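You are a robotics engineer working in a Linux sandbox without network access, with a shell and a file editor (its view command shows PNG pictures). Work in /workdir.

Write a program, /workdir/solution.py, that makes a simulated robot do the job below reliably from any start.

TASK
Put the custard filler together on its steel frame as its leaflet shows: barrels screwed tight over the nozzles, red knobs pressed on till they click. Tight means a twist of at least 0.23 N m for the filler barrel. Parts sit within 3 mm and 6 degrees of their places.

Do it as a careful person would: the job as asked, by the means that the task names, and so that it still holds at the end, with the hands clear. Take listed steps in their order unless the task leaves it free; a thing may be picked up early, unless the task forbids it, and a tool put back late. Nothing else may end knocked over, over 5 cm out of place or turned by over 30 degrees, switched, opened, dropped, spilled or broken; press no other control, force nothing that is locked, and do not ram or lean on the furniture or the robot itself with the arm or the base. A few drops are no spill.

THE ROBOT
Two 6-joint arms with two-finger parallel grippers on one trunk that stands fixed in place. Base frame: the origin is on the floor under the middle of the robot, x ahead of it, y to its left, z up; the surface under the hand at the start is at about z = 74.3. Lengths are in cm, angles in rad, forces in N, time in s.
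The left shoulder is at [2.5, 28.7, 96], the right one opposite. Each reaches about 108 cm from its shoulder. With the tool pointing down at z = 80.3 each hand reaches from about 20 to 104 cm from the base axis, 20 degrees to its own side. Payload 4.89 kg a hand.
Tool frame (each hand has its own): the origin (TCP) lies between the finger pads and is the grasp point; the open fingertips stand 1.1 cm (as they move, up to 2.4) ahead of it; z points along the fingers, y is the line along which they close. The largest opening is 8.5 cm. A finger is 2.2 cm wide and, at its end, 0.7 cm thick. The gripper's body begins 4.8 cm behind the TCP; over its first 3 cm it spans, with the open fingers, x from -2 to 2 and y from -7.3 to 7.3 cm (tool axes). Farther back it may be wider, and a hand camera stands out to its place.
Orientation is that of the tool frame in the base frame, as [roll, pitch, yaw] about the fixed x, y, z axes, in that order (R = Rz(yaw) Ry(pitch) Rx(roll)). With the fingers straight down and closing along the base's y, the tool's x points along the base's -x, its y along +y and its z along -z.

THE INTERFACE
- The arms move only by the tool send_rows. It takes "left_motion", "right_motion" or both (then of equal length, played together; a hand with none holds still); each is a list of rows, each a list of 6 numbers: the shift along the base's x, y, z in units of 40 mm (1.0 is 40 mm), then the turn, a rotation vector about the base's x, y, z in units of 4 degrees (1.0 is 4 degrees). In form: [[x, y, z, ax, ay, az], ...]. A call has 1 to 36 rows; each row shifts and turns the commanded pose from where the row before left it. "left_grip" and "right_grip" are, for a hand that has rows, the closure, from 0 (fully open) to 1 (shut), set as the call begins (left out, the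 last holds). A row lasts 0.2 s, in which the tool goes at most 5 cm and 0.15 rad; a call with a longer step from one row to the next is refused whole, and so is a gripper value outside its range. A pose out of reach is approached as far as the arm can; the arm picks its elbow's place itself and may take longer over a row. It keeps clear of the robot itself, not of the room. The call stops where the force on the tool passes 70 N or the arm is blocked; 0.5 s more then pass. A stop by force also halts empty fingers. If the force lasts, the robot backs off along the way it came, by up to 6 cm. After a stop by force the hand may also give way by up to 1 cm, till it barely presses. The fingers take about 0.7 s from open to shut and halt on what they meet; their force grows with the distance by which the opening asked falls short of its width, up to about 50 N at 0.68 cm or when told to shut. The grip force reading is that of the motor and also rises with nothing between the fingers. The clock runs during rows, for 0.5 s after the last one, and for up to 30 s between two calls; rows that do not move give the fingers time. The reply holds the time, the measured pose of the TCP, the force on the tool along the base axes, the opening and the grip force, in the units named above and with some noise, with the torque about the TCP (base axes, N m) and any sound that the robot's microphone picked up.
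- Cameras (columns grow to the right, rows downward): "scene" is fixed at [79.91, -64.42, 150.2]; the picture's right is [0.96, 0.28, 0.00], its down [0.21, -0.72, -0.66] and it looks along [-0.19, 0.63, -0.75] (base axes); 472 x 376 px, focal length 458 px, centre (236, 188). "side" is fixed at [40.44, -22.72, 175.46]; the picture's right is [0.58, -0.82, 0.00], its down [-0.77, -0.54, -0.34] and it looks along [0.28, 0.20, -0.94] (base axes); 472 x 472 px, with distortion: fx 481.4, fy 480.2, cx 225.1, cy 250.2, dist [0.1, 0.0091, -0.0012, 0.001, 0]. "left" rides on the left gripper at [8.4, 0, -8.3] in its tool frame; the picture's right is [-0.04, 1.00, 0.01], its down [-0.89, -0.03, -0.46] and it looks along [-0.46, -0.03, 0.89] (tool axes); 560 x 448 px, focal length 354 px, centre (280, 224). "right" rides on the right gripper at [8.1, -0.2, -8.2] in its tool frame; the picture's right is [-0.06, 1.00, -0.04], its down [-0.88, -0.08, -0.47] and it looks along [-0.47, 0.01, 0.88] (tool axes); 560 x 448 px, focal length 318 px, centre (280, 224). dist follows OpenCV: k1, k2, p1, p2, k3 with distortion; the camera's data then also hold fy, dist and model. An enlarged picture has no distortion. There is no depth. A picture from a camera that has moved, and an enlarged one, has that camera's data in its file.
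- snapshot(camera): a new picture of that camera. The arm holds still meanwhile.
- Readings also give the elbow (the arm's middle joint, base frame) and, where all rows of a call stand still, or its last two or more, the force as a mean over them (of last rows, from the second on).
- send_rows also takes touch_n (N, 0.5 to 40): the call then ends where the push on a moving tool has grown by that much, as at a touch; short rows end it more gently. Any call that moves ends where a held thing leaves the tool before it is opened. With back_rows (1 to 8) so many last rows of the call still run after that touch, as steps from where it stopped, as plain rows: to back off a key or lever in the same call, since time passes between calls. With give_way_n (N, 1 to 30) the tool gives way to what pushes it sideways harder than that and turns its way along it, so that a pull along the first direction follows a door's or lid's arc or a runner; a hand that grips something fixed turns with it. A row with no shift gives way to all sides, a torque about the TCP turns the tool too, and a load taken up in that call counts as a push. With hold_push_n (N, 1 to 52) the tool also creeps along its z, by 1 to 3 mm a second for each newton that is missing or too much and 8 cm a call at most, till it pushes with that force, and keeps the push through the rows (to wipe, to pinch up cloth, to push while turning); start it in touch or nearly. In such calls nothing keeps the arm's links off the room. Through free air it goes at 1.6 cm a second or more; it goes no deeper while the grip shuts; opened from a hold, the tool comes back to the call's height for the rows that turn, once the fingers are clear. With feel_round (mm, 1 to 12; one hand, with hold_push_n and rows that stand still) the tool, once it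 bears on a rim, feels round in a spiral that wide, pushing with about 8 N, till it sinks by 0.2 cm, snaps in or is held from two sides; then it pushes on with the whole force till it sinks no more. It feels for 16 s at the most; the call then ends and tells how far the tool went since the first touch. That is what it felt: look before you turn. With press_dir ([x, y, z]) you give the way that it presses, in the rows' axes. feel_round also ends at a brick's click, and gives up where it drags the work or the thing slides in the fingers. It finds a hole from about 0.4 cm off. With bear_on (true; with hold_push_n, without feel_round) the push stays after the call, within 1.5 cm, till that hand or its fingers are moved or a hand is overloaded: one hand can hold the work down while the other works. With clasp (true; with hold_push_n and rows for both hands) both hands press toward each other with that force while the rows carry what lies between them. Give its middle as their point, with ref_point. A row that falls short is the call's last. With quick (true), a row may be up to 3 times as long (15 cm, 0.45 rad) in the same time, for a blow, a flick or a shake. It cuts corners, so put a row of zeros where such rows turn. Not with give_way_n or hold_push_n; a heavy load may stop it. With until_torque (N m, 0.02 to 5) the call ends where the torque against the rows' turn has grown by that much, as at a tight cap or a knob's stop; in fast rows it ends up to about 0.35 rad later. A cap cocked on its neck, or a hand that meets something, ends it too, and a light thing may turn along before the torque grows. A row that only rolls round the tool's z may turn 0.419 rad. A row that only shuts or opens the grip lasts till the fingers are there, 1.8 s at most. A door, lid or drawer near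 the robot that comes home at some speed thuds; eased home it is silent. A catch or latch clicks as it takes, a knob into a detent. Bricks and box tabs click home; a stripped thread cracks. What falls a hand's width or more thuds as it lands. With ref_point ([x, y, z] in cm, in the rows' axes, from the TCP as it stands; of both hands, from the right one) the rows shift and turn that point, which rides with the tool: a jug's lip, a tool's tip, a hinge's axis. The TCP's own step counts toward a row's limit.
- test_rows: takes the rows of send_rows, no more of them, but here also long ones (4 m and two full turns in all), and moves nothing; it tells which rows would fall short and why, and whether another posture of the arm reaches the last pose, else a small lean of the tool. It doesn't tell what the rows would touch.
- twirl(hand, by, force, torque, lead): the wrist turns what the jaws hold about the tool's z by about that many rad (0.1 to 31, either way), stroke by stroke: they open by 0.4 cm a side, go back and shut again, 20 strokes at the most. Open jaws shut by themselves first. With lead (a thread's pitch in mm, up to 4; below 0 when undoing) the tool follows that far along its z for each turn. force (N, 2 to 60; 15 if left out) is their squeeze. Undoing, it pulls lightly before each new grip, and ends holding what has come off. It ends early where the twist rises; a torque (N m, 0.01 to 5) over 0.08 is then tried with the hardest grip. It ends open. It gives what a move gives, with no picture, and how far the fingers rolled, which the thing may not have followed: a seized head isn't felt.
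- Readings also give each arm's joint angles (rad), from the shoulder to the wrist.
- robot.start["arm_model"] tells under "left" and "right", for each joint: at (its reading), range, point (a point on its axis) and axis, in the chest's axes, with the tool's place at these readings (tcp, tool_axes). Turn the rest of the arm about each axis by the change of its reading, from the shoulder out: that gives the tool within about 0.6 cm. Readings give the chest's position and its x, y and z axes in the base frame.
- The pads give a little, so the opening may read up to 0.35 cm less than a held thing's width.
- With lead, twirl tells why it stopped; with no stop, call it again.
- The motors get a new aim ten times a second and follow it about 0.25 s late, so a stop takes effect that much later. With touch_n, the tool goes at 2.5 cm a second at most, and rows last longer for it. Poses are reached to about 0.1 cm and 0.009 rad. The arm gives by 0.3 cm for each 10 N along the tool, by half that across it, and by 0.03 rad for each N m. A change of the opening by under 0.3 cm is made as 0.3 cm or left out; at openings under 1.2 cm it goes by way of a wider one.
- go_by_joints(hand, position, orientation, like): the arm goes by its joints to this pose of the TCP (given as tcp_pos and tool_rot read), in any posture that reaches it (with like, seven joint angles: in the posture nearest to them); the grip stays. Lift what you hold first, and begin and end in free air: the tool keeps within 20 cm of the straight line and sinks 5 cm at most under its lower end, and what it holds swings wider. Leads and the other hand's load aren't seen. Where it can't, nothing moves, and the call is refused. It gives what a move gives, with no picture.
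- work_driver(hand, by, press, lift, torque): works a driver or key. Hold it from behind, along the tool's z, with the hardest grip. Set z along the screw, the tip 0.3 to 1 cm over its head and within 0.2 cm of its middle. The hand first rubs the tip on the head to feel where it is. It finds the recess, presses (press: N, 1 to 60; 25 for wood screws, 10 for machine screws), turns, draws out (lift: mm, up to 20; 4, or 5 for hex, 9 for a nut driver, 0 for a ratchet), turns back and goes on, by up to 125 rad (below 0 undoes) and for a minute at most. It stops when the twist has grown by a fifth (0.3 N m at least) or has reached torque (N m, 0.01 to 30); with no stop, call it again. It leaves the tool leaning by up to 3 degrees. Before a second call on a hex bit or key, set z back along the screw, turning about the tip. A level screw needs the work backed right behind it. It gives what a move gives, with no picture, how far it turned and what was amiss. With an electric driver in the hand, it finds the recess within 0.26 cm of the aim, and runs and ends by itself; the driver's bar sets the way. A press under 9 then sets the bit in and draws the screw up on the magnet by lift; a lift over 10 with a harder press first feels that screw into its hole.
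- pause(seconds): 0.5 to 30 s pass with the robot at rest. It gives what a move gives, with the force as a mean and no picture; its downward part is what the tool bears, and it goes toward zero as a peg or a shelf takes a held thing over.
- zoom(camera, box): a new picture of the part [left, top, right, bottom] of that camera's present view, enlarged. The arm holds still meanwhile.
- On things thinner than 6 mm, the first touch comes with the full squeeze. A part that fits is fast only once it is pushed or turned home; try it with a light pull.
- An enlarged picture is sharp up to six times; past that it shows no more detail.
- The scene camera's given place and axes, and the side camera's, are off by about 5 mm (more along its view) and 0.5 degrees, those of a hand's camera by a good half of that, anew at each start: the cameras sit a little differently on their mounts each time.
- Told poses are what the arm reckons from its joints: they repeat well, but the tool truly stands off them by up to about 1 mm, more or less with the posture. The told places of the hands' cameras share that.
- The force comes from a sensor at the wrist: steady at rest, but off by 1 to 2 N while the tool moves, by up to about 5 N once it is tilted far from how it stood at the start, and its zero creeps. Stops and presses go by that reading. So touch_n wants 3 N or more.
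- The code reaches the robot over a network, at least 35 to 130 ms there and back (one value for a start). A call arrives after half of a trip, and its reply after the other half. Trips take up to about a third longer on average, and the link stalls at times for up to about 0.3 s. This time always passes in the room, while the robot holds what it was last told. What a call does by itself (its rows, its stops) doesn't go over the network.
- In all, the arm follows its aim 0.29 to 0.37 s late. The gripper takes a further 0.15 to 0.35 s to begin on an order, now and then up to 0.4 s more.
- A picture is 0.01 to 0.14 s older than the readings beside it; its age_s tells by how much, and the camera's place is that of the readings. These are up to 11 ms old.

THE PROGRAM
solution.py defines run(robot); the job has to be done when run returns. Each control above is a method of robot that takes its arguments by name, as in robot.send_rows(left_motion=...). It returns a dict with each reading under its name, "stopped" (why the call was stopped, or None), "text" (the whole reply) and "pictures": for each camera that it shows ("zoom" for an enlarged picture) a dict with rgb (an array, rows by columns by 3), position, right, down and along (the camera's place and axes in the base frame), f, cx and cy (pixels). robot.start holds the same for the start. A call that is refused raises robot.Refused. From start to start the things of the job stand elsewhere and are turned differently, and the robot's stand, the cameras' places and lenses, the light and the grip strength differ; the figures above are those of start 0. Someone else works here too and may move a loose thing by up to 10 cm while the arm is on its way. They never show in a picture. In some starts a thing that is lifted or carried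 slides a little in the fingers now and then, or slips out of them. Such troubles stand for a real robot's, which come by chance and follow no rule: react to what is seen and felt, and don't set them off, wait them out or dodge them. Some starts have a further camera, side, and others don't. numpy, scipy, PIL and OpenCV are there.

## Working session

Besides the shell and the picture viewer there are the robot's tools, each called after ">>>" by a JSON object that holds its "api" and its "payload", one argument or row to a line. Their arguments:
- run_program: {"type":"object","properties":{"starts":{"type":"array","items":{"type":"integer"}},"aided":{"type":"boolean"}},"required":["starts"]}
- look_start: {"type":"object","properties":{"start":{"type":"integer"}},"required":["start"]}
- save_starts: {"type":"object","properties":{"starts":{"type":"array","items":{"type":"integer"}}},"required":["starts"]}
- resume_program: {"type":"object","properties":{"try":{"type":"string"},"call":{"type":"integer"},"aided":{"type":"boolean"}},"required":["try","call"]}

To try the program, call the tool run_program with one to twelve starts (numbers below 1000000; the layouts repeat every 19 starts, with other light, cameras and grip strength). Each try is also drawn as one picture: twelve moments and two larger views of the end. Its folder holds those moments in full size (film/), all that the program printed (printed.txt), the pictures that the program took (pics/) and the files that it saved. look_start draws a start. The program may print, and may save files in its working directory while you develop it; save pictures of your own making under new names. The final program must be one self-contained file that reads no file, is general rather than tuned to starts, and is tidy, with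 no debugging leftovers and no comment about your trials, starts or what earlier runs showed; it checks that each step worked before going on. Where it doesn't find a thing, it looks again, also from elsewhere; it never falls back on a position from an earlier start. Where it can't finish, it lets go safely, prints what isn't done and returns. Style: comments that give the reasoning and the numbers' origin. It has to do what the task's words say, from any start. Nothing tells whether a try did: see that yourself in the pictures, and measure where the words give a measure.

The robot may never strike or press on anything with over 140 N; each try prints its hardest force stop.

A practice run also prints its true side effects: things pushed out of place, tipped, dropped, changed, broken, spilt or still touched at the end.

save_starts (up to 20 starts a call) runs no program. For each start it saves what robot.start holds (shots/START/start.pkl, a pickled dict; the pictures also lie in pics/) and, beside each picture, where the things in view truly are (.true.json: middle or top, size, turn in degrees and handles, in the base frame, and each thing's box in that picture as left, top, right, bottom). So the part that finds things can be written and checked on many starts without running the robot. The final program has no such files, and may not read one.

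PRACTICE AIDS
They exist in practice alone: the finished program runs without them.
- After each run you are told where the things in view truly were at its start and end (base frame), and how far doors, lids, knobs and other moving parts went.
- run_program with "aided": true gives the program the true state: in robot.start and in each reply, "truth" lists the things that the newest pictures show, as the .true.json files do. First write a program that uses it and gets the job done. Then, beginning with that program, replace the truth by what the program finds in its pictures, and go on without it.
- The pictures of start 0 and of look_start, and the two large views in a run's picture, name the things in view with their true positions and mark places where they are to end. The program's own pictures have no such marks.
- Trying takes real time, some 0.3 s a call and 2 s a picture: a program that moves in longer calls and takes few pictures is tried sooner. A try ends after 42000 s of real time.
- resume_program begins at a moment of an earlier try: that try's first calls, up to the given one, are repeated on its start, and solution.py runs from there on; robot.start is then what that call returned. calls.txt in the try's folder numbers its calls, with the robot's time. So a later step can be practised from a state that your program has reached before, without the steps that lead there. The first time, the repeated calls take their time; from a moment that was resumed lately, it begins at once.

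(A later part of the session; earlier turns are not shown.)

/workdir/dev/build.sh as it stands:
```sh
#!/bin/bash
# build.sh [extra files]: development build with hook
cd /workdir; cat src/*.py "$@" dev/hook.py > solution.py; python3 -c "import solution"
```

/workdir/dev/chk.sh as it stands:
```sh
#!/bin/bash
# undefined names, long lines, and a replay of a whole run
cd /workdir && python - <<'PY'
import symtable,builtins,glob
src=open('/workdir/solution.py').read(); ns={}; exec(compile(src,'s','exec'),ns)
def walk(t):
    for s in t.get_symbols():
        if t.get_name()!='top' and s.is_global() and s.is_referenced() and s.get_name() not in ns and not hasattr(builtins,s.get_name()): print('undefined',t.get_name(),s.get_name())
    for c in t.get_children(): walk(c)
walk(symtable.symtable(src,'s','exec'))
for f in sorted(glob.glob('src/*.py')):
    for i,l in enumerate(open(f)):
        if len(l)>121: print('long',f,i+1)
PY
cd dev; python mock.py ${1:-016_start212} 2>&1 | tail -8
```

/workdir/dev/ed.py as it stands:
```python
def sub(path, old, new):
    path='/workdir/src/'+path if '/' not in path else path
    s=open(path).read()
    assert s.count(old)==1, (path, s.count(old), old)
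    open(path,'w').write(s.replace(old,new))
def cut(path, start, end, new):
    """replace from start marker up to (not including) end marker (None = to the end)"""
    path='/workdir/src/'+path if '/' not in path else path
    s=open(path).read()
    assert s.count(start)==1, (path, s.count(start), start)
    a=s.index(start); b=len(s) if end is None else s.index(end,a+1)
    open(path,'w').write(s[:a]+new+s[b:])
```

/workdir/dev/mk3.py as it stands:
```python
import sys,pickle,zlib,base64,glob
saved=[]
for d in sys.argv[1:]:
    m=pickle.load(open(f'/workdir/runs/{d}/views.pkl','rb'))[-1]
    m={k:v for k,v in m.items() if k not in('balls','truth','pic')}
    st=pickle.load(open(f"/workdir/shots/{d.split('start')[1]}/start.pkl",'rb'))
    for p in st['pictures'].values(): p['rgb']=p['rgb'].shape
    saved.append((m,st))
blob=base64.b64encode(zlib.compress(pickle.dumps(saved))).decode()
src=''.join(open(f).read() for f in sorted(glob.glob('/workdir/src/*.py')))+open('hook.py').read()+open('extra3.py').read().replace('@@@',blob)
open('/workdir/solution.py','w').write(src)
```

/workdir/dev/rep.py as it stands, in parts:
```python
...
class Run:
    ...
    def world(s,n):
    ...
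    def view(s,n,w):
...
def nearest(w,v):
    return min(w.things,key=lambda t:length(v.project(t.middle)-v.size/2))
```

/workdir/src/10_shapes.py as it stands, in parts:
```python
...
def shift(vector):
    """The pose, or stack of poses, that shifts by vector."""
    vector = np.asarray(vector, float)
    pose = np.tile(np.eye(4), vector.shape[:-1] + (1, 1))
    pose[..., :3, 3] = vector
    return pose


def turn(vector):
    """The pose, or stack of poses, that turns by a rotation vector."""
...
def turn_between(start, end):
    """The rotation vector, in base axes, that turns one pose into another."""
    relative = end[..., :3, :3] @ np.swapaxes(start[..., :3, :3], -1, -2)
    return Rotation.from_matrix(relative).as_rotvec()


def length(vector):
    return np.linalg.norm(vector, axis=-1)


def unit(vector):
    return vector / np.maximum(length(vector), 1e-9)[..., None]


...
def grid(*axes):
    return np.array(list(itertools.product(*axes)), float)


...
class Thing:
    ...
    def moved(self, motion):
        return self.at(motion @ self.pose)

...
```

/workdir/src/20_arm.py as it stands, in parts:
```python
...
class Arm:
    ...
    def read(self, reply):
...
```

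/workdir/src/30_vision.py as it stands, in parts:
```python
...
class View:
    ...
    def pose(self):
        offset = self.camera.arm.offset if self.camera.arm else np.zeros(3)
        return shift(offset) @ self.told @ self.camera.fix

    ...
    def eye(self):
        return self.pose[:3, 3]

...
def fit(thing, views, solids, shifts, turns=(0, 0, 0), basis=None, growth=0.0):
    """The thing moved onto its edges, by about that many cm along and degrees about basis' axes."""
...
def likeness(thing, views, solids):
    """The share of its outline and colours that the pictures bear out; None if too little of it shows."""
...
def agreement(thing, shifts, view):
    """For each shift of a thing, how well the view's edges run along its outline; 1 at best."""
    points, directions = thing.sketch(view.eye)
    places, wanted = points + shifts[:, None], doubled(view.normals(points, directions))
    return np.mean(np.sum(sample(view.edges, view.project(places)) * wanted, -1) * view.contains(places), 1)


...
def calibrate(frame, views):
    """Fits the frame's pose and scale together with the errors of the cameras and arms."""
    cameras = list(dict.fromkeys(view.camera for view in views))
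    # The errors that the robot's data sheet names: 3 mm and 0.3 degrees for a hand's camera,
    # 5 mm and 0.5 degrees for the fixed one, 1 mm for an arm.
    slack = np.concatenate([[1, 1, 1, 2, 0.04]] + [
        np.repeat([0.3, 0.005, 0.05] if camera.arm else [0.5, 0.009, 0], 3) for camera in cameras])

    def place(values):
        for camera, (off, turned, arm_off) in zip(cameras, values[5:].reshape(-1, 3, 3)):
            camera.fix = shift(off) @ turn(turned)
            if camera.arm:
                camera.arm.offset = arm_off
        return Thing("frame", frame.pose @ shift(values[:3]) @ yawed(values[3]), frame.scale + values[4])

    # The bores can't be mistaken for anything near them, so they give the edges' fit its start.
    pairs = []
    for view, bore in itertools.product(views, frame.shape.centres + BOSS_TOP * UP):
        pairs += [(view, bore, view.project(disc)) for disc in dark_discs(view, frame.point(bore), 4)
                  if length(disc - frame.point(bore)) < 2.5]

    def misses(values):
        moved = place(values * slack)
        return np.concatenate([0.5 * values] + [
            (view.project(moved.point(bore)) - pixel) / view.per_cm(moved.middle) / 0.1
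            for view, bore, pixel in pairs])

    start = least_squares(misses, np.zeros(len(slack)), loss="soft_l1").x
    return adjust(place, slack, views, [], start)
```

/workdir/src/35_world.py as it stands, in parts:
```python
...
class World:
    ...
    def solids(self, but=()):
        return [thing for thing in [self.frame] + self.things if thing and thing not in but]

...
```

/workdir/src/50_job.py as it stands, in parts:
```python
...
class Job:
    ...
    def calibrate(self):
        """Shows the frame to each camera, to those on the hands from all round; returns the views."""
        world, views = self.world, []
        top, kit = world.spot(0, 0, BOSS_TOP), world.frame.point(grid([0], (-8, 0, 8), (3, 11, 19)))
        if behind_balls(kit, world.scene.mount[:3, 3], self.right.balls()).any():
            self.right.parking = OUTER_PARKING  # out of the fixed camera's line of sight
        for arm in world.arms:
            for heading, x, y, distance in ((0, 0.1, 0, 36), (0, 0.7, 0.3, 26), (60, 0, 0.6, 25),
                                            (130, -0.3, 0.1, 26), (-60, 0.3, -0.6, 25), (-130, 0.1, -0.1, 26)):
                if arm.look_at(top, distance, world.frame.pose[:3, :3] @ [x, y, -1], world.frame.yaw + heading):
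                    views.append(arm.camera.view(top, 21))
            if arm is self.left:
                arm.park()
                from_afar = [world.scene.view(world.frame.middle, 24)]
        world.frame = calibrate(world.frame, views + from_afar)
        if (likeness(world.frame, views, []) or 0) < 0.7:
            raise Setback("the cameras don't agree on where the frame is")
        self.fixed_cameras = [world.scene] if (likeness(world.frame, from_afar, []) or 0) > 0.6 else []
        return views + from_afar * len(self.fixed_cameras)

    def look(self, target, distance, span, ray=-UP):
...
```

View /workdir/pics/m1.png

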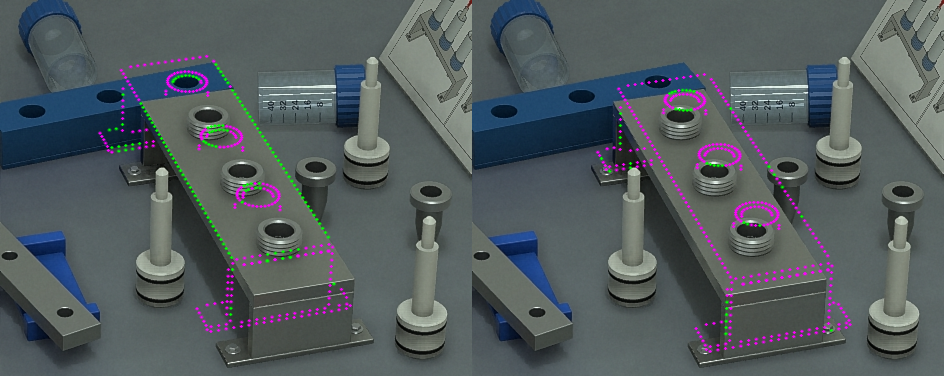

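```bash
cd /workdir/dev && cat t11.py; cat > /tmp/e61.py <<'EOF'
from ed import *
sub('30_vision.py', '''    """Fits the frame's pose and scale together with the errors of the cameras and arms."""
    cameras = list(dict.fromkeys(view.camera for view in views))
    # The errors that the robot's data sheet names: 3 mm and 0.3 degrees for a hand's camera,
    # 5 mm and 0.5 degrees for the fixed one, 1 mm for an arm.
    slack = np.concatenate([[1, 1, 1, 2, 0.04]] + [
        np.repeat([0.3, 0.005, 0.05] if camera.arm else [0.5, 0.009, 0], 3) for camera in cameras])

    def place(values):
        for camera, (off, turned, arm_off) in zip(cameras, values[5:].reshape(-1, 3, 3)):
            camera.fix = shift(off) @ turn(turned)
            if camera.arm:
                camera.arm.offset = arm_off
''', '''    """Fits the frame's pose and scale together with the errors of the arms and their cameras."""
    cameras = list(dict.fromkeys(view.camera for view in views))
    # The errors that the robot's data sheet names: 3 mm and 0.3 degrees for a camera, up to 1 mm for an arm.
    slack = np.concatenate([[1, 1, 1, 2, 0.04]] + [np.repeat([0.3, 0.005, 0.05], 3)] * len(cameras))

    def place(values):
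        for camera, (off, turned, arm_off) in zip(cameras, values[5:].reshape(-1, 3, 3)):
            camera.fix, camera.arm.offset = shift(off) @ turn(turned), arm_off
''')
s=open('/workdir/src/30_vision.py').read()
s+='''

def calibrate_fixed(frame, view):
    """Fits a fixed camera's error, some 5 mm and 0.5 degrees, to the known frame; true if they then agree."""
    shifts = grid(*[np.arange(-5, 5, 0.1)] * 2, [0]) @ view.pose[:3, :3].T
    ray = frame.middle - view.eye
    # At a metre's distance, most of the frame's apparent shift comes from the camera's turn.
    swing = turn(np.cross(unit(ray), unit(ray + shifts[np.argmax(agreement(frame, shifts, view))])))
    seen = frame.moved(shift(view.eye) @ swing @ shift(-view.eye))
    seen = fit(seen, [view], [], (0.2, 0.2, 1), (0.3, 0.3, 0.5), shift(seen.middle - view.eye) @ view.pose)
    view.camera.fix = np.linalg.inv(view.told) @ frame.pose @ np.linalg.inv(seen.pose) @ view.pose
    return (likeness(frame, [view], []) or 0) > 0.6
'''
open('/workdir/src/30_vision.py','w').write(s)
sub('50_job.py', '''                from_afar = [world.scene.view(world.frame.middle, 24)]
        world.frame = calibrate(world.frame, views + from_afar)
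''', '''                from_afar = world.scene.view(world.frame.middle, 24)
        world.frame = calibrate(world.frame, views)
''')
sub('50_job.py', '''[world.scene] if (likeness(world.frame, from_afar, []) or 0) > 0.6 else []
        return views + from_afar * len(self.fixed_cameras)
''', '''[world.scene] if calibrate_fixed(world.frame, from_afar) else []
        return views + [from_afar] * len(self.fixed_cameras)
''')
EOF
PYTHONPATH=. python /tmp/e61.py; ./build.sh; cat > t31.py <<'EOF'
from rep import *
import multiprocessing as mp
def one(d):
    try:
        r=Run(d); s=[m['n'] for m in r.meta if m['hand']=='scene']
        n0=[m['n'] for m in r.meta if 'sweep' in m['tag']][0]
        w=r.world(n0); v=r.view(s[0],w); old=w.scene.fix.copy(); l0=likeness(w.frame,[v],[])
        w.scene.fix=np.eye(4); t=time.time(); ok=calibrate_fixed(w.frame,v); t=time.time()-t; new=w.scene.fix.copy(); l1=likeness(w.frame,[v],[])
        errs=[]
        for n in [m['n'] for m in r.meta if m['hand']=='scene' and 'in_place' in m['tag']][-3:]:
            w=r.world(n); v=r.view(n,w); p=nearest(w,v); e=[]
            for f in (old,new):
                w.scene.fix=f; g=fit(p,[v],w.solids(but=[p]),(.15,.15,0),basis=shift(p.middle-v.eye)@v.pose); e.append(length(g.middle-p.middle))
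            errs.append(e)
        return f'{d[-12:]} {ok} {l0 or 0:.2f} {l1 or 0:.2f} {new[:3,3]} {np.degrees(turn_between(np.eye(4),new))} {np.mean(errs,0) if errs else ""} {t:.1f}s'
    except Exception as e: return f'{d} {e!r}'
ds=[d for b in ('013','014','016','018','019') for d in sorted(glob.glob(f'/workdir/runs/{b}_*'))]
with mp.Pool(4) as p:
    for l in p.imap(one,ds): print(l)
EOF
python t31.py
```

```text
"""replay the survey of full runs; prints errors against truth, and peak memory"""
import sys, resource, time
from rep import *
NAMES = {'bar': 'push bar', 'nozzle': 'steel nozzle', 'piston': 'white piston', 'barrel': 'filler barrel', 'knob': 'red knob', 'rack': 'nozzle rack', 'rest': 'bar rest', 'mould': 'small nylon mould'}
def rss(): return resource.getrusage(resource.RUSAGE_SELF).ru_maxrss//1024
for d in sys.argv[1:]:
    r=Run(d); r0=rss(); t0=time.process_time()
    n=r.ns('find_frame')[-1]; w=r.world(n); v=r.view(n,w)
    tr=r.meta[-1]['frame'][0]
    w.frame=find_frame(v,np.array([72,tr[1,3]+3,74.3+BOSS_TOP]))
    views=[r.view(n,w) for n in r.ns('calibrate')]
    for v in views: del v.rgb
    w.frame=calibrate(w.frame,views); lk=likeness(w.frame,views,[])
    views+=[r.view(m['n'],w) for m in r.meta if 'survey/sweep' in m['tag']]
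    w.find_leaflet(views); w.find_missing(views,views)
    truth={}
    for m in r.meta[:26]:
        for t in m['truth'] or []: truth[(t['name'],tuple(np.round(t['centre'])))]=t
    errs=[]
    for t in w.things:
        c=[length(t.middle-x['centre']) for x in truth.values() if x['name']==NAMES.get(t.kind)]
        if t.kind in NAMES: errs.append((round(float(min(c,default=99)),2),t.kind))
    print(d,'frame',(w.frame.pose[:3,3]-tr[:3,3]).round(2),round(lk,2),'missing',dict(+w.missing),sorted(errs)[-3:],'MB',r0,rss(),'cpu',round(time.process_time()-t0),flush=True)
    del views,v
s/013_start0 True 0.88 0.88 [ 0.09 -0.04 -0.55] [-0.05  0.09 -0.35] [0.04 0.03] 1.1s
s/013_start1 True 0.95 0.95 [ 0.    0.09 -0.33] [-0.02  0.45  0.14] [0.03 0.03] 1.0s
s/013_start3 True 0.78 0.79 [-0.15  0.16 -0.05] [-0.52 -0.23 -0.01] [0.03 0.04] 0.9s
s/013_start5 True 0.89 0.87 [ 0.28  0.07 -0.02] [ 0.14 -0.19 -0.01] [0.03 0.01] 1.0s
s/013_start7 True 0.87 0.88 [-0.11  0.06  0.16] [ 0.18 -0.22  0.15] [0.05 0.04] 0.9s
s/013_start8 True 0.88 0.88 [-0.12 -0.22  0.12] [-0.14 -0.05 -0.22] [0.07 0.09] 1.1s
014_start192 True 0.84 0.85 [-0.1  -0.08  0.09] [-0.19 -0.36 -0.06] [0.1  0.06] 0.6s
014_start194 True 0.93 0.94 [ 0.23 -0.36  0.03] [0.09 0.64 0.01]  0.9s
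014_start196 True 0.86 0.86 [-0.27  0.31 -0.72] [ 0.13 -0.36 -0.11]  0.7s
014_start199 True 0.78 0.78 [0.17 0.23 0.07] [-0.26  0.06  0.1 ] [0.05 0.05] 0.9s
014_start200 True 0.88 0.86 [ 0.07 -0.01  0.66] [0.16 0.61 0.13]  0.6s
014_start201 True 0.89 0.87 [0.13 0.05 0.26] [ 0.33  0.07 -0.13] [0.03 0.04] 1.0s
014_start202 True 0.78 0.78 [-0.7   0.04  0.23] [-0.14 -0.23  0.14]  0.7s
014_start203 True 0.84 0.86 [ 0.37 -0.24  0.3 ] [ 0.13 -0.53  0.5 ] [0.09 0.07] 0.8s
014_start204 False 0.00 0.00 [0. 0. 0.] [-2.03  2.14 -0.12]  0.5s
014_start205 False 0.00 0.00 [-0.01 -0.06  0.02] [ 0.35 -0.3  -0.2 ]  0.8s
014_start207 True 0.87 0.87 [0.21 0.29 0.63] [-0.2   0.04 -0.06]  1.0s
014_start208 True 0.83 0.83 [-0.34 -0.13  0.68] [ 0.24 -0.32  0.27] [0.03 0.04] 0.7s
016_start194 True 0.93 0.95 [ 0.31 -0.36  0.08] [ 0.08  0.59 -0.03] [0.04 0.03] 1.0s
016_start196 True 0.86 0.86 [-0.28  0.3  -0.76] [ 0.13 -0.36 -0.14] [0.06 0.07] 0.9s
016_start200 True 0.87 0.86 [0.1  0.01 0.66] [0.16 0.58 0.1 ] [0.03 0.04] 0.9s
016_start202 True 0.79 0.79 [-0.55  0.05  0.08] [-0.15 -0.3   0.07] [0.07 0.07] 0.6s
016_start204 False 0.00 0.00 [ 0. -0.  0.] [-2.03  2.2  -0.12] [0. 0.] 0.6s
016_start205 False 0.00 0.00 [-0.03 -0.04  0.01] [ 0.35 -0.29 -0.21] [0. 0.] 0.7s
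016_start206 True 0.85 0.82 [ 0.55 -0.15  0.85] [-0.43 -0.13 -0.43] [0.04 0.04] 1.1s
016_start207 True 0.85 0.87 [0.25 0.28 0.82] [-0.21  0.03 -0.06] [0.1  0.08] 0.9s
016_start209 True 0.83 0.81 [-0.31 -0.52  0.16] [ 0.39  0.08 -0.74] [0.04 0.03] 0.7s
016_start210 True 0.92 0.93 [ 0.4  -0.78 -0.31] [ 0.1   0.1  -0.15] [0.04 0.01] 0.6s
016_start212 True 0.87 0.87 [0.19 0.17 0.21] [-0.25  0.21 -0.18] [0.03 0.03] 0.3s
016_start214 True 0.84 0.84 [0.14 0.04 0.16] [ 0.11 -0.45 -0.26] [0.07 0.08] 1.1s
/018_start10 True 0.94 0.94 [-0.3   0.3  -0.29] [ 0.09 -0.24  0.19]  1.1s
/018_start15 True 0.85 0.85 [0.01 0.16 0.61] [-0.35  0.32 -0.01]  0.9s
/018_start16 True 0.92 0.91 [ 0.07 -0.12 -0.17] [-0.08  0.66 -0.07]  0.6s
s/018_start2 True 0.83 0.84 [0.21 0.05 0.28] [-0.2  -0.14 -0.29]  0.9s
018_start204 True 0.84 0.84 [-0.26  0.26  0.31] [-0.5  -0.55  0.28] [0.05 0.05] 0.7s
018_start206 True 0.85 0.82 [ 0.55 -0.15  0.82] [-0.42 -0.12 -0.43] [0.07 0.08] 0.8s
018_start209 True 0.83 0.81 [-0.3  -0.52  0.18] [ 0.39  0.08 -0.74] [0.05 0.04] 0.5s
018_start214 True 0.84 0.84 [0.15 0.04 0.19] [ 0.11 -0.45 -0.27] [0.07 0.08] 0.8s
s/018_start4 True 0.87 0.87 [0.   0.11 0.88] [-0.02  0.19 -0.27]  0.7s
019_start300 True 0.89 0.89 [-0.51 -0.12  0.81] [-0.29 -0.25  0.15] [0.04 0.06] 0.7s
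019_start301 True 0.36 0.83 [ 0.43 -0.19  0.69] [ 0.26 -0.04 -0.27]  0.7s
019_start302 True 0.95 0.95 [0.08 0.15 0.59] [ 0.13 -0.41  0.17] [0.03 0.04] 0.7s
019_start303 True 0.98 0.98 [-0.2   0.07  0.01] [-0.06 -0.12  0.47] [0.02 0.02] 0.5s
019_start304 True 0.75 0.75 [ 0.1  -0.03  0.04] [-0.22 -0.35 -0.62] [0.05 0.05] 0.7s
019_start305 True 0.97 0.97 [ 0.3  -0.03  0.26] [ 0.2   0.19 -0.07] [0.04 0.05] 0.8s
019_start306 True 0.92 0.93 [ 0.26  0.03 -0.24] [0.18 0.01 0.29] [0.03 0.03] 0.7s
019_start307 True 0.96 0.96 [ 0.04  0.36 -0.41] [-0.21 -0.33 -0.29] [0.07 0.07] 0.9s
019_start308 True 0.79 0.80 [0.17 0.18 0.45] [-0.28  0.09  0.16] [0.03 0.04] 0.7s
019_start309 True 0.84 0.86 [-0.55 -0.11 -0.13] [-0.3  -0.39  0.18] [0.06 0.08] 0.6s
019_start310 True 0.30 0.76 [-0.15 -0.28  1.3 ] [ 0.17 -0.    0.52]  0.6s
019_start311 True 0.86 0.85 [ 0.1   0.08 -0.24] [-0.33  0.22 -0.4 ] [0.06 0.07] 0.3s
```

```bash
cd /workdir/dev; sed -i "s/    views=\[r.view(n,w) for n in r.ns('calibrate')\]/    views=[r.view(n,w) for n in r.ns('calibrate')]; far=[v for v in views if not v.camera.arm]; views=[v for v in views if v.camera.arm]/; s/lk=likeness(w.frame,views,\[\])/lk=likeness(w.frame,views,[]); views+=far*bool(calibrate_fixed(w.frame,far[0]))/" t11.py; ./chk.sh; (python t11.py 019_start301 019_start310 & python t11.py 019_start304 019_start308 & python t11.py 019_start300 019_start302; wait); python mk3.py 019_start303; cd ..; python -c "import solution"
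```

```text
The custard filler is together.
019_start304 frame [0.   0.   0.01] 0.94 missing {} [(0.19, 'barrel'), (0.21, 'mould'), (0.21, 'rack')] MB 113 292 cpu 41
019_start301 frame [ 0.   -0.   -0.03] 0.95 missing {} [(0.2, 'mould'), (0.22, 'mould'), (0.22, 'mould')] MB 102 284 cpu 40
019_start300 frame [-0.    0.01  0.04] 0.97 missing {} [(0.3, 'mould'), (0.31, 'rest'), (9.25, 'mould')] MB 104 286 cpu 76
019_start308 frame [0.   0.   0.01] 0.98 missing {} [(0.19, 'rack'), (0.28, 'mould'), (0.34, 'mould')] MB 292 324 cpu 74
019_start302 frame [-0.    0.    0.01] 0.96 missing {} [(0.27, 'mould'), (0.48, 'rest'), (8.77, 'mould')] MB 286 318 cpu 38
019_start310 frame [ 0.   -0.   -0.01] 0.95 missing {} [(0.24, 'mould'), (0.32, 'mould'), (0.68, 'rest')] MB 284 324 cpu 84
```

>>> {"api": "resume_program", "payload": {
  "try": "019_start303",
  "call": 572,
  "aided": true
}}

```text
start 303: the program ran to its end; ended at 2731 s after 756 calls; force stops 0; side effects: filler barrel was dropped, not set down; push bar was dropped, not set down; filler barrel was dropped, not set down; filler nozzle was dropped, not set down; picture: runs/022_start303/film.png
truly, at the start (base frame, cm): push bar middle [59.7, 1.3, 75.2], turned -34.0 degrees; steel nozzle middle [52.0, 12.0, 75.8], turned -58.0 degrees; white piston middle [73.1, -10.1, 78.3], turned 70.0 degrees; steel nozzle middle [68.9, -14.7, 75.8], turned -170.0 degrees; white piston middle [59.4, -16.1, 78.3], turned -120.0 degrees; steel nozzle middle [53.1, 30.2, 75.8], turned 3.0 degrees; white piston middle [49.8, -3.2, 78.3], turned 91.0 degrees; filler barrel middle [85.1, 30.1, 75.5], turned -15.0 degrees; red knob middle [52.3, -18.2, 74.4], turned -28.0 degrees; filler barrel middle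 [57.2, 37.7, 75.5], turned -57.0 degrees; red knob middle [77.3, -7.5, 74.4], turned 136.0 degrees; filler barrel middle [69.6, 32.3, 75.5], turned -83.0 degrees; red knob middle [77.8, 8.3, 74.4], turned 147.0 degrees; nozzle rack middle [66.3, 21.5, 75.4], turned -89.0 degrees; small nylon mould middle [52.8, -26.0, 75.2], turned -90.0 degrees; bar rest middle [58.7, -1.0, 74.1], turned -87.0 degrees
truly, at the end (base frame, cm): push bar middle [71.3, 5.7, 89.3], turned -97.0 degrees; steel nozzle middle [72.0, 13.1, 78.3], turned -94.0 degrees; white piston middle [71.2, 5.7, 85.9], turned -87.0 degrees; steel nozzle middle [71.2, 5.7, 78.3], turned -160.0 degrees; white piston middle [72.0, 13.0, 85.9], turned -146.0 degrees; steel nozzle middle [70.4, -1.7, 78.3], turned 145.0 degrees; white piston middle [70.4, -1.7, 85.9], turned 75.0 degrees; filler barrel middle [70.4, -1.7, 82.7], turned -88.0 degrees; red knob middle [72.0, 13.0, 91.0], turned -54.0 degrees; filler barrel middle [72.0, 13.0, 82.7], turned 96.0 degrees; red knob middle [70.3, -1.7, 91.0], turned 144.0 degrees; filler barrel middle [71.2, 5.7, 82.7], turned -54.0 degrees; red knob middle [72.2, 8.2, 74.4], turned 138.0 degrees
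Trying again: a barrel couldn't be gripped where it lay.
Trying again: a knob couldn't be gripped where it lay.
Trying again: a knob couldn't be gripped where it lay.
Giving up: a knob is not to be found.
{'nozzle': 0, 'barrel': 0, 'piston': 0, 'bar': 0, 'knob': 1}
```

```bash
cd /workdir; grep -v -E "  (watch|held|width|in_place True|lower True)" runs/022_start303/notes.txt | cut -c1-220; grep -E "DROP" runs/019_start303/notes.txt
```

```text
None 0s DRAG barrel [75.48  9.31 75.57] left [ 5.64 -2.05  0.  ]
12 1362s SETBACK a barrel couldn't be gripped where it lay
12 1362s LOOK_FOR barrel {'barrel': 1, 'knob': 1}
18 1369s   found [('barrel', array([75.79,  8.52, 75.55]), 'err [-0.01  0.02  0.05] tilt 93.0/92')] missing {'knob': 1} barr0.08 barr0.09 barr0.04 barr0.04 barr0.15 barr0.16 barr0.14 barr0.13 barr0.06 barr0.14 barr0.12 b
18 1369s FETCH barrel [75.79  8.52 75.55] left MAKESHIFT cost 4.9 grip 3.1 pick 1.5 tilt 15 out [ 2.98 -0.33  0.12]
41 1440s FETCH barrel [59.36 34.67 75.57] left  cost 3.7 grip 0.0 pick 2.5 tilt 49 out [0.  0.  0.6]
71 1569s    twirl ['fingers rolled: 16.266', 'strokes: 8', 'stopped: the twist at the wrist rose to the torque asked for']
76 1574s FETCH piston [ 59.36 -16.1   78.26] left  cost 0.4 grip 0.0 pick 0.1 tilt 0 out [0.  0.  0.6]
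108 1621s FETCH piston [46.08 23.56 78.3 ] left  cost 0.5 grip 0.0 pick 0.3 tilt 9 out [0.  0.  0.6]
140 1674s FETCH piston [49.76 -3.22 78.29] left  cost 0.7 grip 0.0 pick 0.1 tilt 0 out [0.  0.  0.6]
172 1718s FETCH bar [44.68  6.57 74.  ] left  cost 1.4 grip 0.4 pick 0.5 tilt 0 out [0.  0.  0.6]
196 1755s LOOK_FOR knob {'knob': 1}
347 1968s   found [] missing {'knob': 1} knob0.01 knob0.0 knob0.0 knob0.01 knob0.01 knob0.04 knob0.11 knob0.01 knob0.0 knob0.01 knob0.0 knob0.04
347 1968s FETCH knob [ 52.3  -18.28  74.46] left  cost 0.4 grip 0.0 pick 0.2 tilt 0 out [0.  0.  0.6]
382 2027s    send_rows ['heard: snap']
386 2030s   press 46.2
386 2030s FETCH knob [ 42.07 -12.3   74.6 ] left  cost 3.2 grip 0.6 pick 1.5 tilt 45 out [0.  0.  0.6]
421 2083s    send_rows ['heard: snap']
425 2086s   press 46.4
425 2086s LOOK_FOR knob {'knob': 1}
508 2198s   found [('knob', array([72.97,  8.15, 75.29]), 'err [ 0.77 -0.05  0.89] tilt 142.6/0')] missing {} knob0.07 knob0.03 knob0.06 knob0.18 knob0.62 knob0.12 knob0.13 knob0.07 knob0.23 knob0.21 knob0.22 knob0.18
508 2198s SETBACK a knob couldn't be gripped where it lay
508 2198s LOOK_FOR knob {'knob': 1}
597 2372s   found [('knob', array([73.51,  8.31, 74.96]), 'err [1.31 0.11 0.56] tilt 141.5/0')] missing {} knob0.01 knob0.01 knob0.02 knob0.02 knob0.01 knob0.01 knob0.42 knob0.57 knob0.16 knob0.28 knob0.42 knob0.57
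597 2372s SETBACK a knob couldn't be gripped where it lay
597 2372s LOOK_FOR knob {'knob': 1}
754 2696s   found [] missing {'knob': 1} knob0.03 knob0.02 knob0.02 knob0.02 knob0.03 knob0.03 knob0.03 knob0.03 knob0.01 knob0.01 knob0.03 knob0.03
756 2731s real 1688 cpu 453 {'test_rows': 206, 'send_rows': 843, 'zoom': 100, 'twirl': 88} views 201
113 194s DROP nozzle [  1.2  -12.81  14.53]
134 238s DROP nozzle [-10.21  12.23  15.31]
154 278s DROP nozzle [-14.59  20.9   13.12]
227 426s DROP nozzle [-30.17  -0.13  13.15]
248 475s DROP nozzle [-29.38   1.29  13.27]
292 565s DROP barrel [-17.6   30.22  14.41]
411 925s DROP barrel [ 5.46 29.95 16.99]
432 964s DROP barrel [ 3.66 19.09 20.15]
452 999s DROP barrel [12.69  8.89 14.31]
475 1048s DROP barrel [ 7.35 -2.74 16.11]
498 1107s DROP bar [-24.08  -3.37  12.64]
518 1164s DROP knob [  7.56 -12.4   13.27]
```

View /workdir/runs/022_start303/film.png

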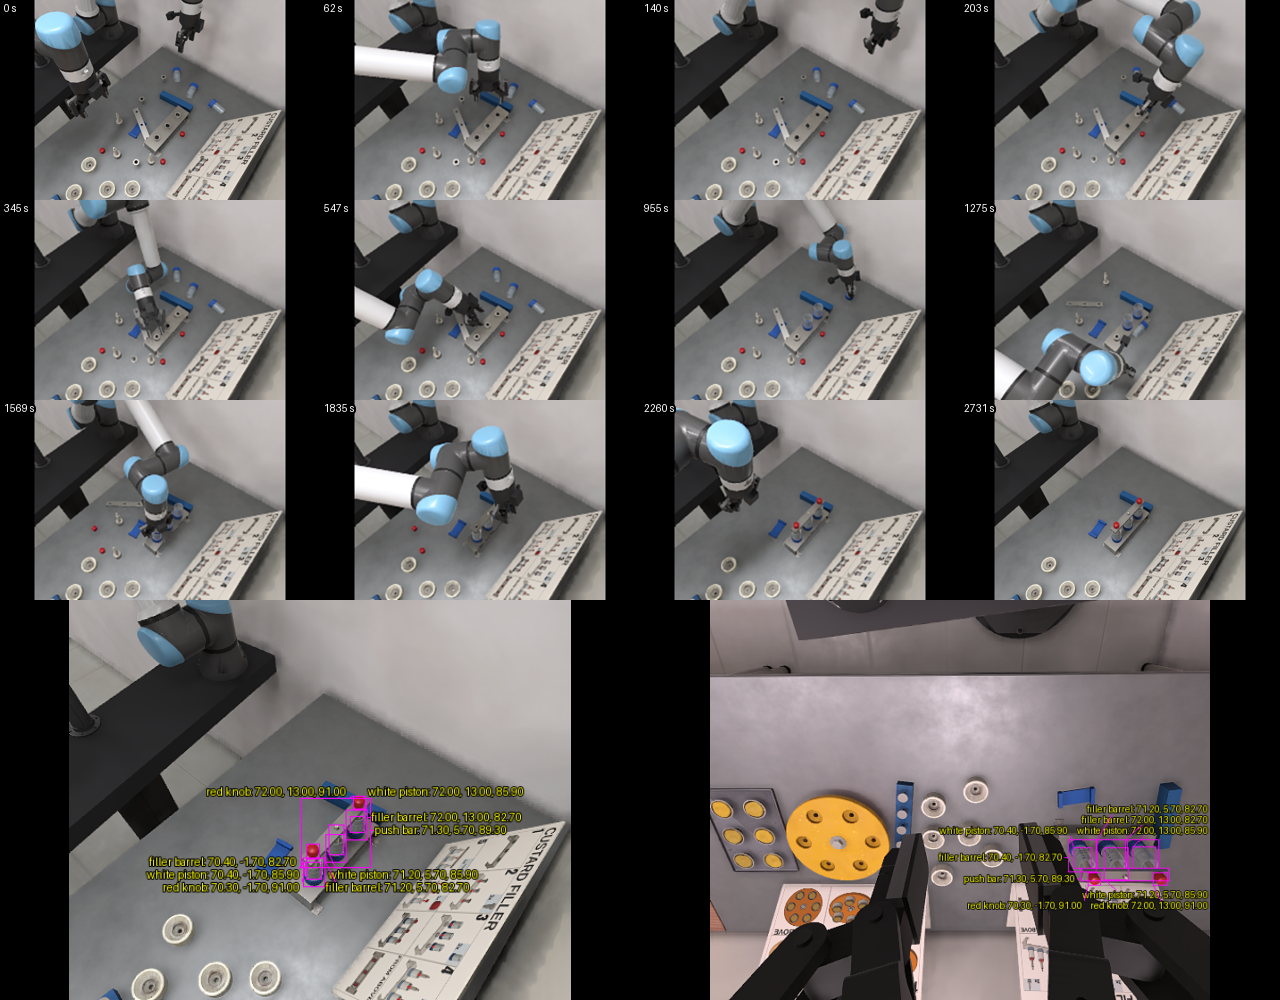

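```bash
cd /workdir && head -14 runs/022_start303/trace.txt | cut -c1-330; grep -c thud runs/022_start303/trace.txt; sed -n 10,20p runs/021_start301/trace.txt | cut -c1-330
```

```text
1 go/route_to/can_follow test_rows {'right_motion': 16}       ['every row is in reach']
2 reach/park/go send_rows {'right_motion': 16} 1341.2 [25.92, -25.97, 136.04] 3.96 0.0 [0.2, -1.9, -0.2] [0.28, -0.02, 0.0] []
3 drag/reach/set_opening send_rows {'left_grip': 1.0, 'left_motion': 1} 1342.2 [26.01, 25.99, 135.92] 0.0 66.2 [0.0, 0.1, -0.1] [-0.03, -0.02, -0.01] []
4 go/route_to/can_follow test_rows {'left_motion': 20}       ['every row is in reach']
5 drag/reach/go send_rows {'left_motion': 23} 1347.7 [77.92, 14.01, 88.06] 0.0 66.0 [0.1, -0.7, -0.3] [0.05, -0.02, 0.02] []
6 checked/watch/view zoom {'camera': 'left', 'box': [38, 5, 507, 380]}       ['1.19 times; it has an f, cx and cy of its own']
7 drag/reach/line send_rows {'left_motion': 6} 1349.8 [77.93, 13.97, 84.21] 0.0 65.7 [0.1, -0.8, -0.7] [0.09, 0.0, 0.0] []
8 checked/watch/view zoom {'camera': 'left', 'box': [131, 82, 412, 306]}       ['1.99 times; it has an f, cx and cy of its own']
9 drag/reach/line send_rows {'touch_n': 6, 'left_motion': 12} 1353.1 [77.03, 13.02, 80.39] 0.0 66.2 [0.1, -0.8, -0.3] [0.07, -0.03, 0.0] []
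10 make_room/drag/line send_rows {'touch_n': 6, 'left_motion': 4} 1354.7 [77.07, 13.03, 80.19] 0.0 66.5 [0.0, -0.9, 0.7] [0.08, -0.02, 0.01] ["stopped in row 4 (left hand): the force on the tool changed by as much as was asked; the commanded pose now lies on the row's line, as far along as th"]
11 make_room/drag/line send_rows {'hold_push_n': 8, 'press_dir': [0, 0, -1], 'left_motion': 20} 1359.4 [82.62, 11.05, 76.08] 0.0 66.4 [-4.8, 2.2, 7.8] [0.07, 0.01, 0.04] []
12 drag/back_out/line send_rows {'left_motion': 10} 1362.2 [82.56, 10.92, 85.12] 0.0 65.8 [-0.4, -0.3, -0.6] [-0.01, -0.08, 0.01] []
13 look_at/route_to/can_follow test_rows {'left_motion': 11}       ['every row is in reach']
14 further_views/look/look_at send_rows {'left_motion': 14} 1365.8 [72.21, 3.47, 99.82] 0.0 66.5 [0.9, 0.3, 0.1] [-0.04, 0.13, -0.03] []
0
10 go/route_to/can_follow test_rows {'right_motion': 20}       ['every row is in reach']
11 drag/reach/go send_rows {'right_motion': 23} 1506.8 [65.6, 7.76, 88.34] 0.0 42.8 [-0.8, 0.1, 1.0] [-0.01, -0.05, 0.0] []
12 checked/watch/view zoom {'camera': 'right', 'box': [0, 0, 538, 430]}       ['1.04 times; it has an f, cx and cy of its own']
13 drag/reach/line send_rows {'right_motion': 8} 1509.2 [65.61, 7.75, 81.13] 0.0 42.4 [-1.2, 1.0, 1.4] [-0.14, -0.09, -0.05] []
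14 checked/watch/view zoom {'camera': 'right', 'box': [0, 0, 560, 448]}       ['1.00 times; it has an f, cx and cy of its own']
15 drag/reach/line send_rows {'touch_n': 6, 'right_motion': 12} 1512.4 [66.9, 8.5, 77.52] 0.0 42.2 [-1.6, -0.1, 5.5] [-0.07, -0.04, -0.02] []
16 make_room/drag/line send_rows {'touch_n': 6, 'right_motion': 4} 1513.6 [66.91, 8.51, 77.53] 0.0 43.0 [-1.0, 0.4, 1.9] [-0.05, -0.05, -0.03] ["stopped in row 3 (right hand): the force on the tool changed by as much as was asked; the commanded pose now lies on the row's line, as far along as t"]
17 make_room/drag/line send_rows {'hold_push_n': 8, 'press_dir': [0, 0, -1], 'right_motion': 20} 1518.2 [63.91, 3.34, 77.4] 0.0 42.5 [0.4, 2.4, 7.0] [-0.02, 0.0, -0.01] []
18 drag/back_out/line send_rows {'right_motion': 12} 1521.3 [63.81, 3.16, 89.44] 0.0 42.5 [-1.2, 0.3, 0.3] [-0.02, -0.11, -0.04] []
19 look_at/route_to/can_follow test_rows {'right_motion': 6}       ['every row is in reach']
20 further_views/look/look_at send_rows {'right_motion': 9} 1523.8 [64.23, 3.02, 100.29] 0.0 43.0 [-0.9, 0.6, 0.6] [-0.08, -0.09, -0.04] []
```

```bash
cd /workdir/dev && ./build.sh && ./chk.sh && tail -3 ../solution.py | cut -c1-120 && grep -c "_DICE\|_SAVED" ../solution.py
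```

```text
The custard filler is together.
    finally:
        _pk.dump(_VIEWS, open('views.pkl', 'wb'))
        _say('real', round(_time.time() - t), 'cpu', round(_time.process_time()), {k: round(v) for k, v in spy.t.items()
0
```

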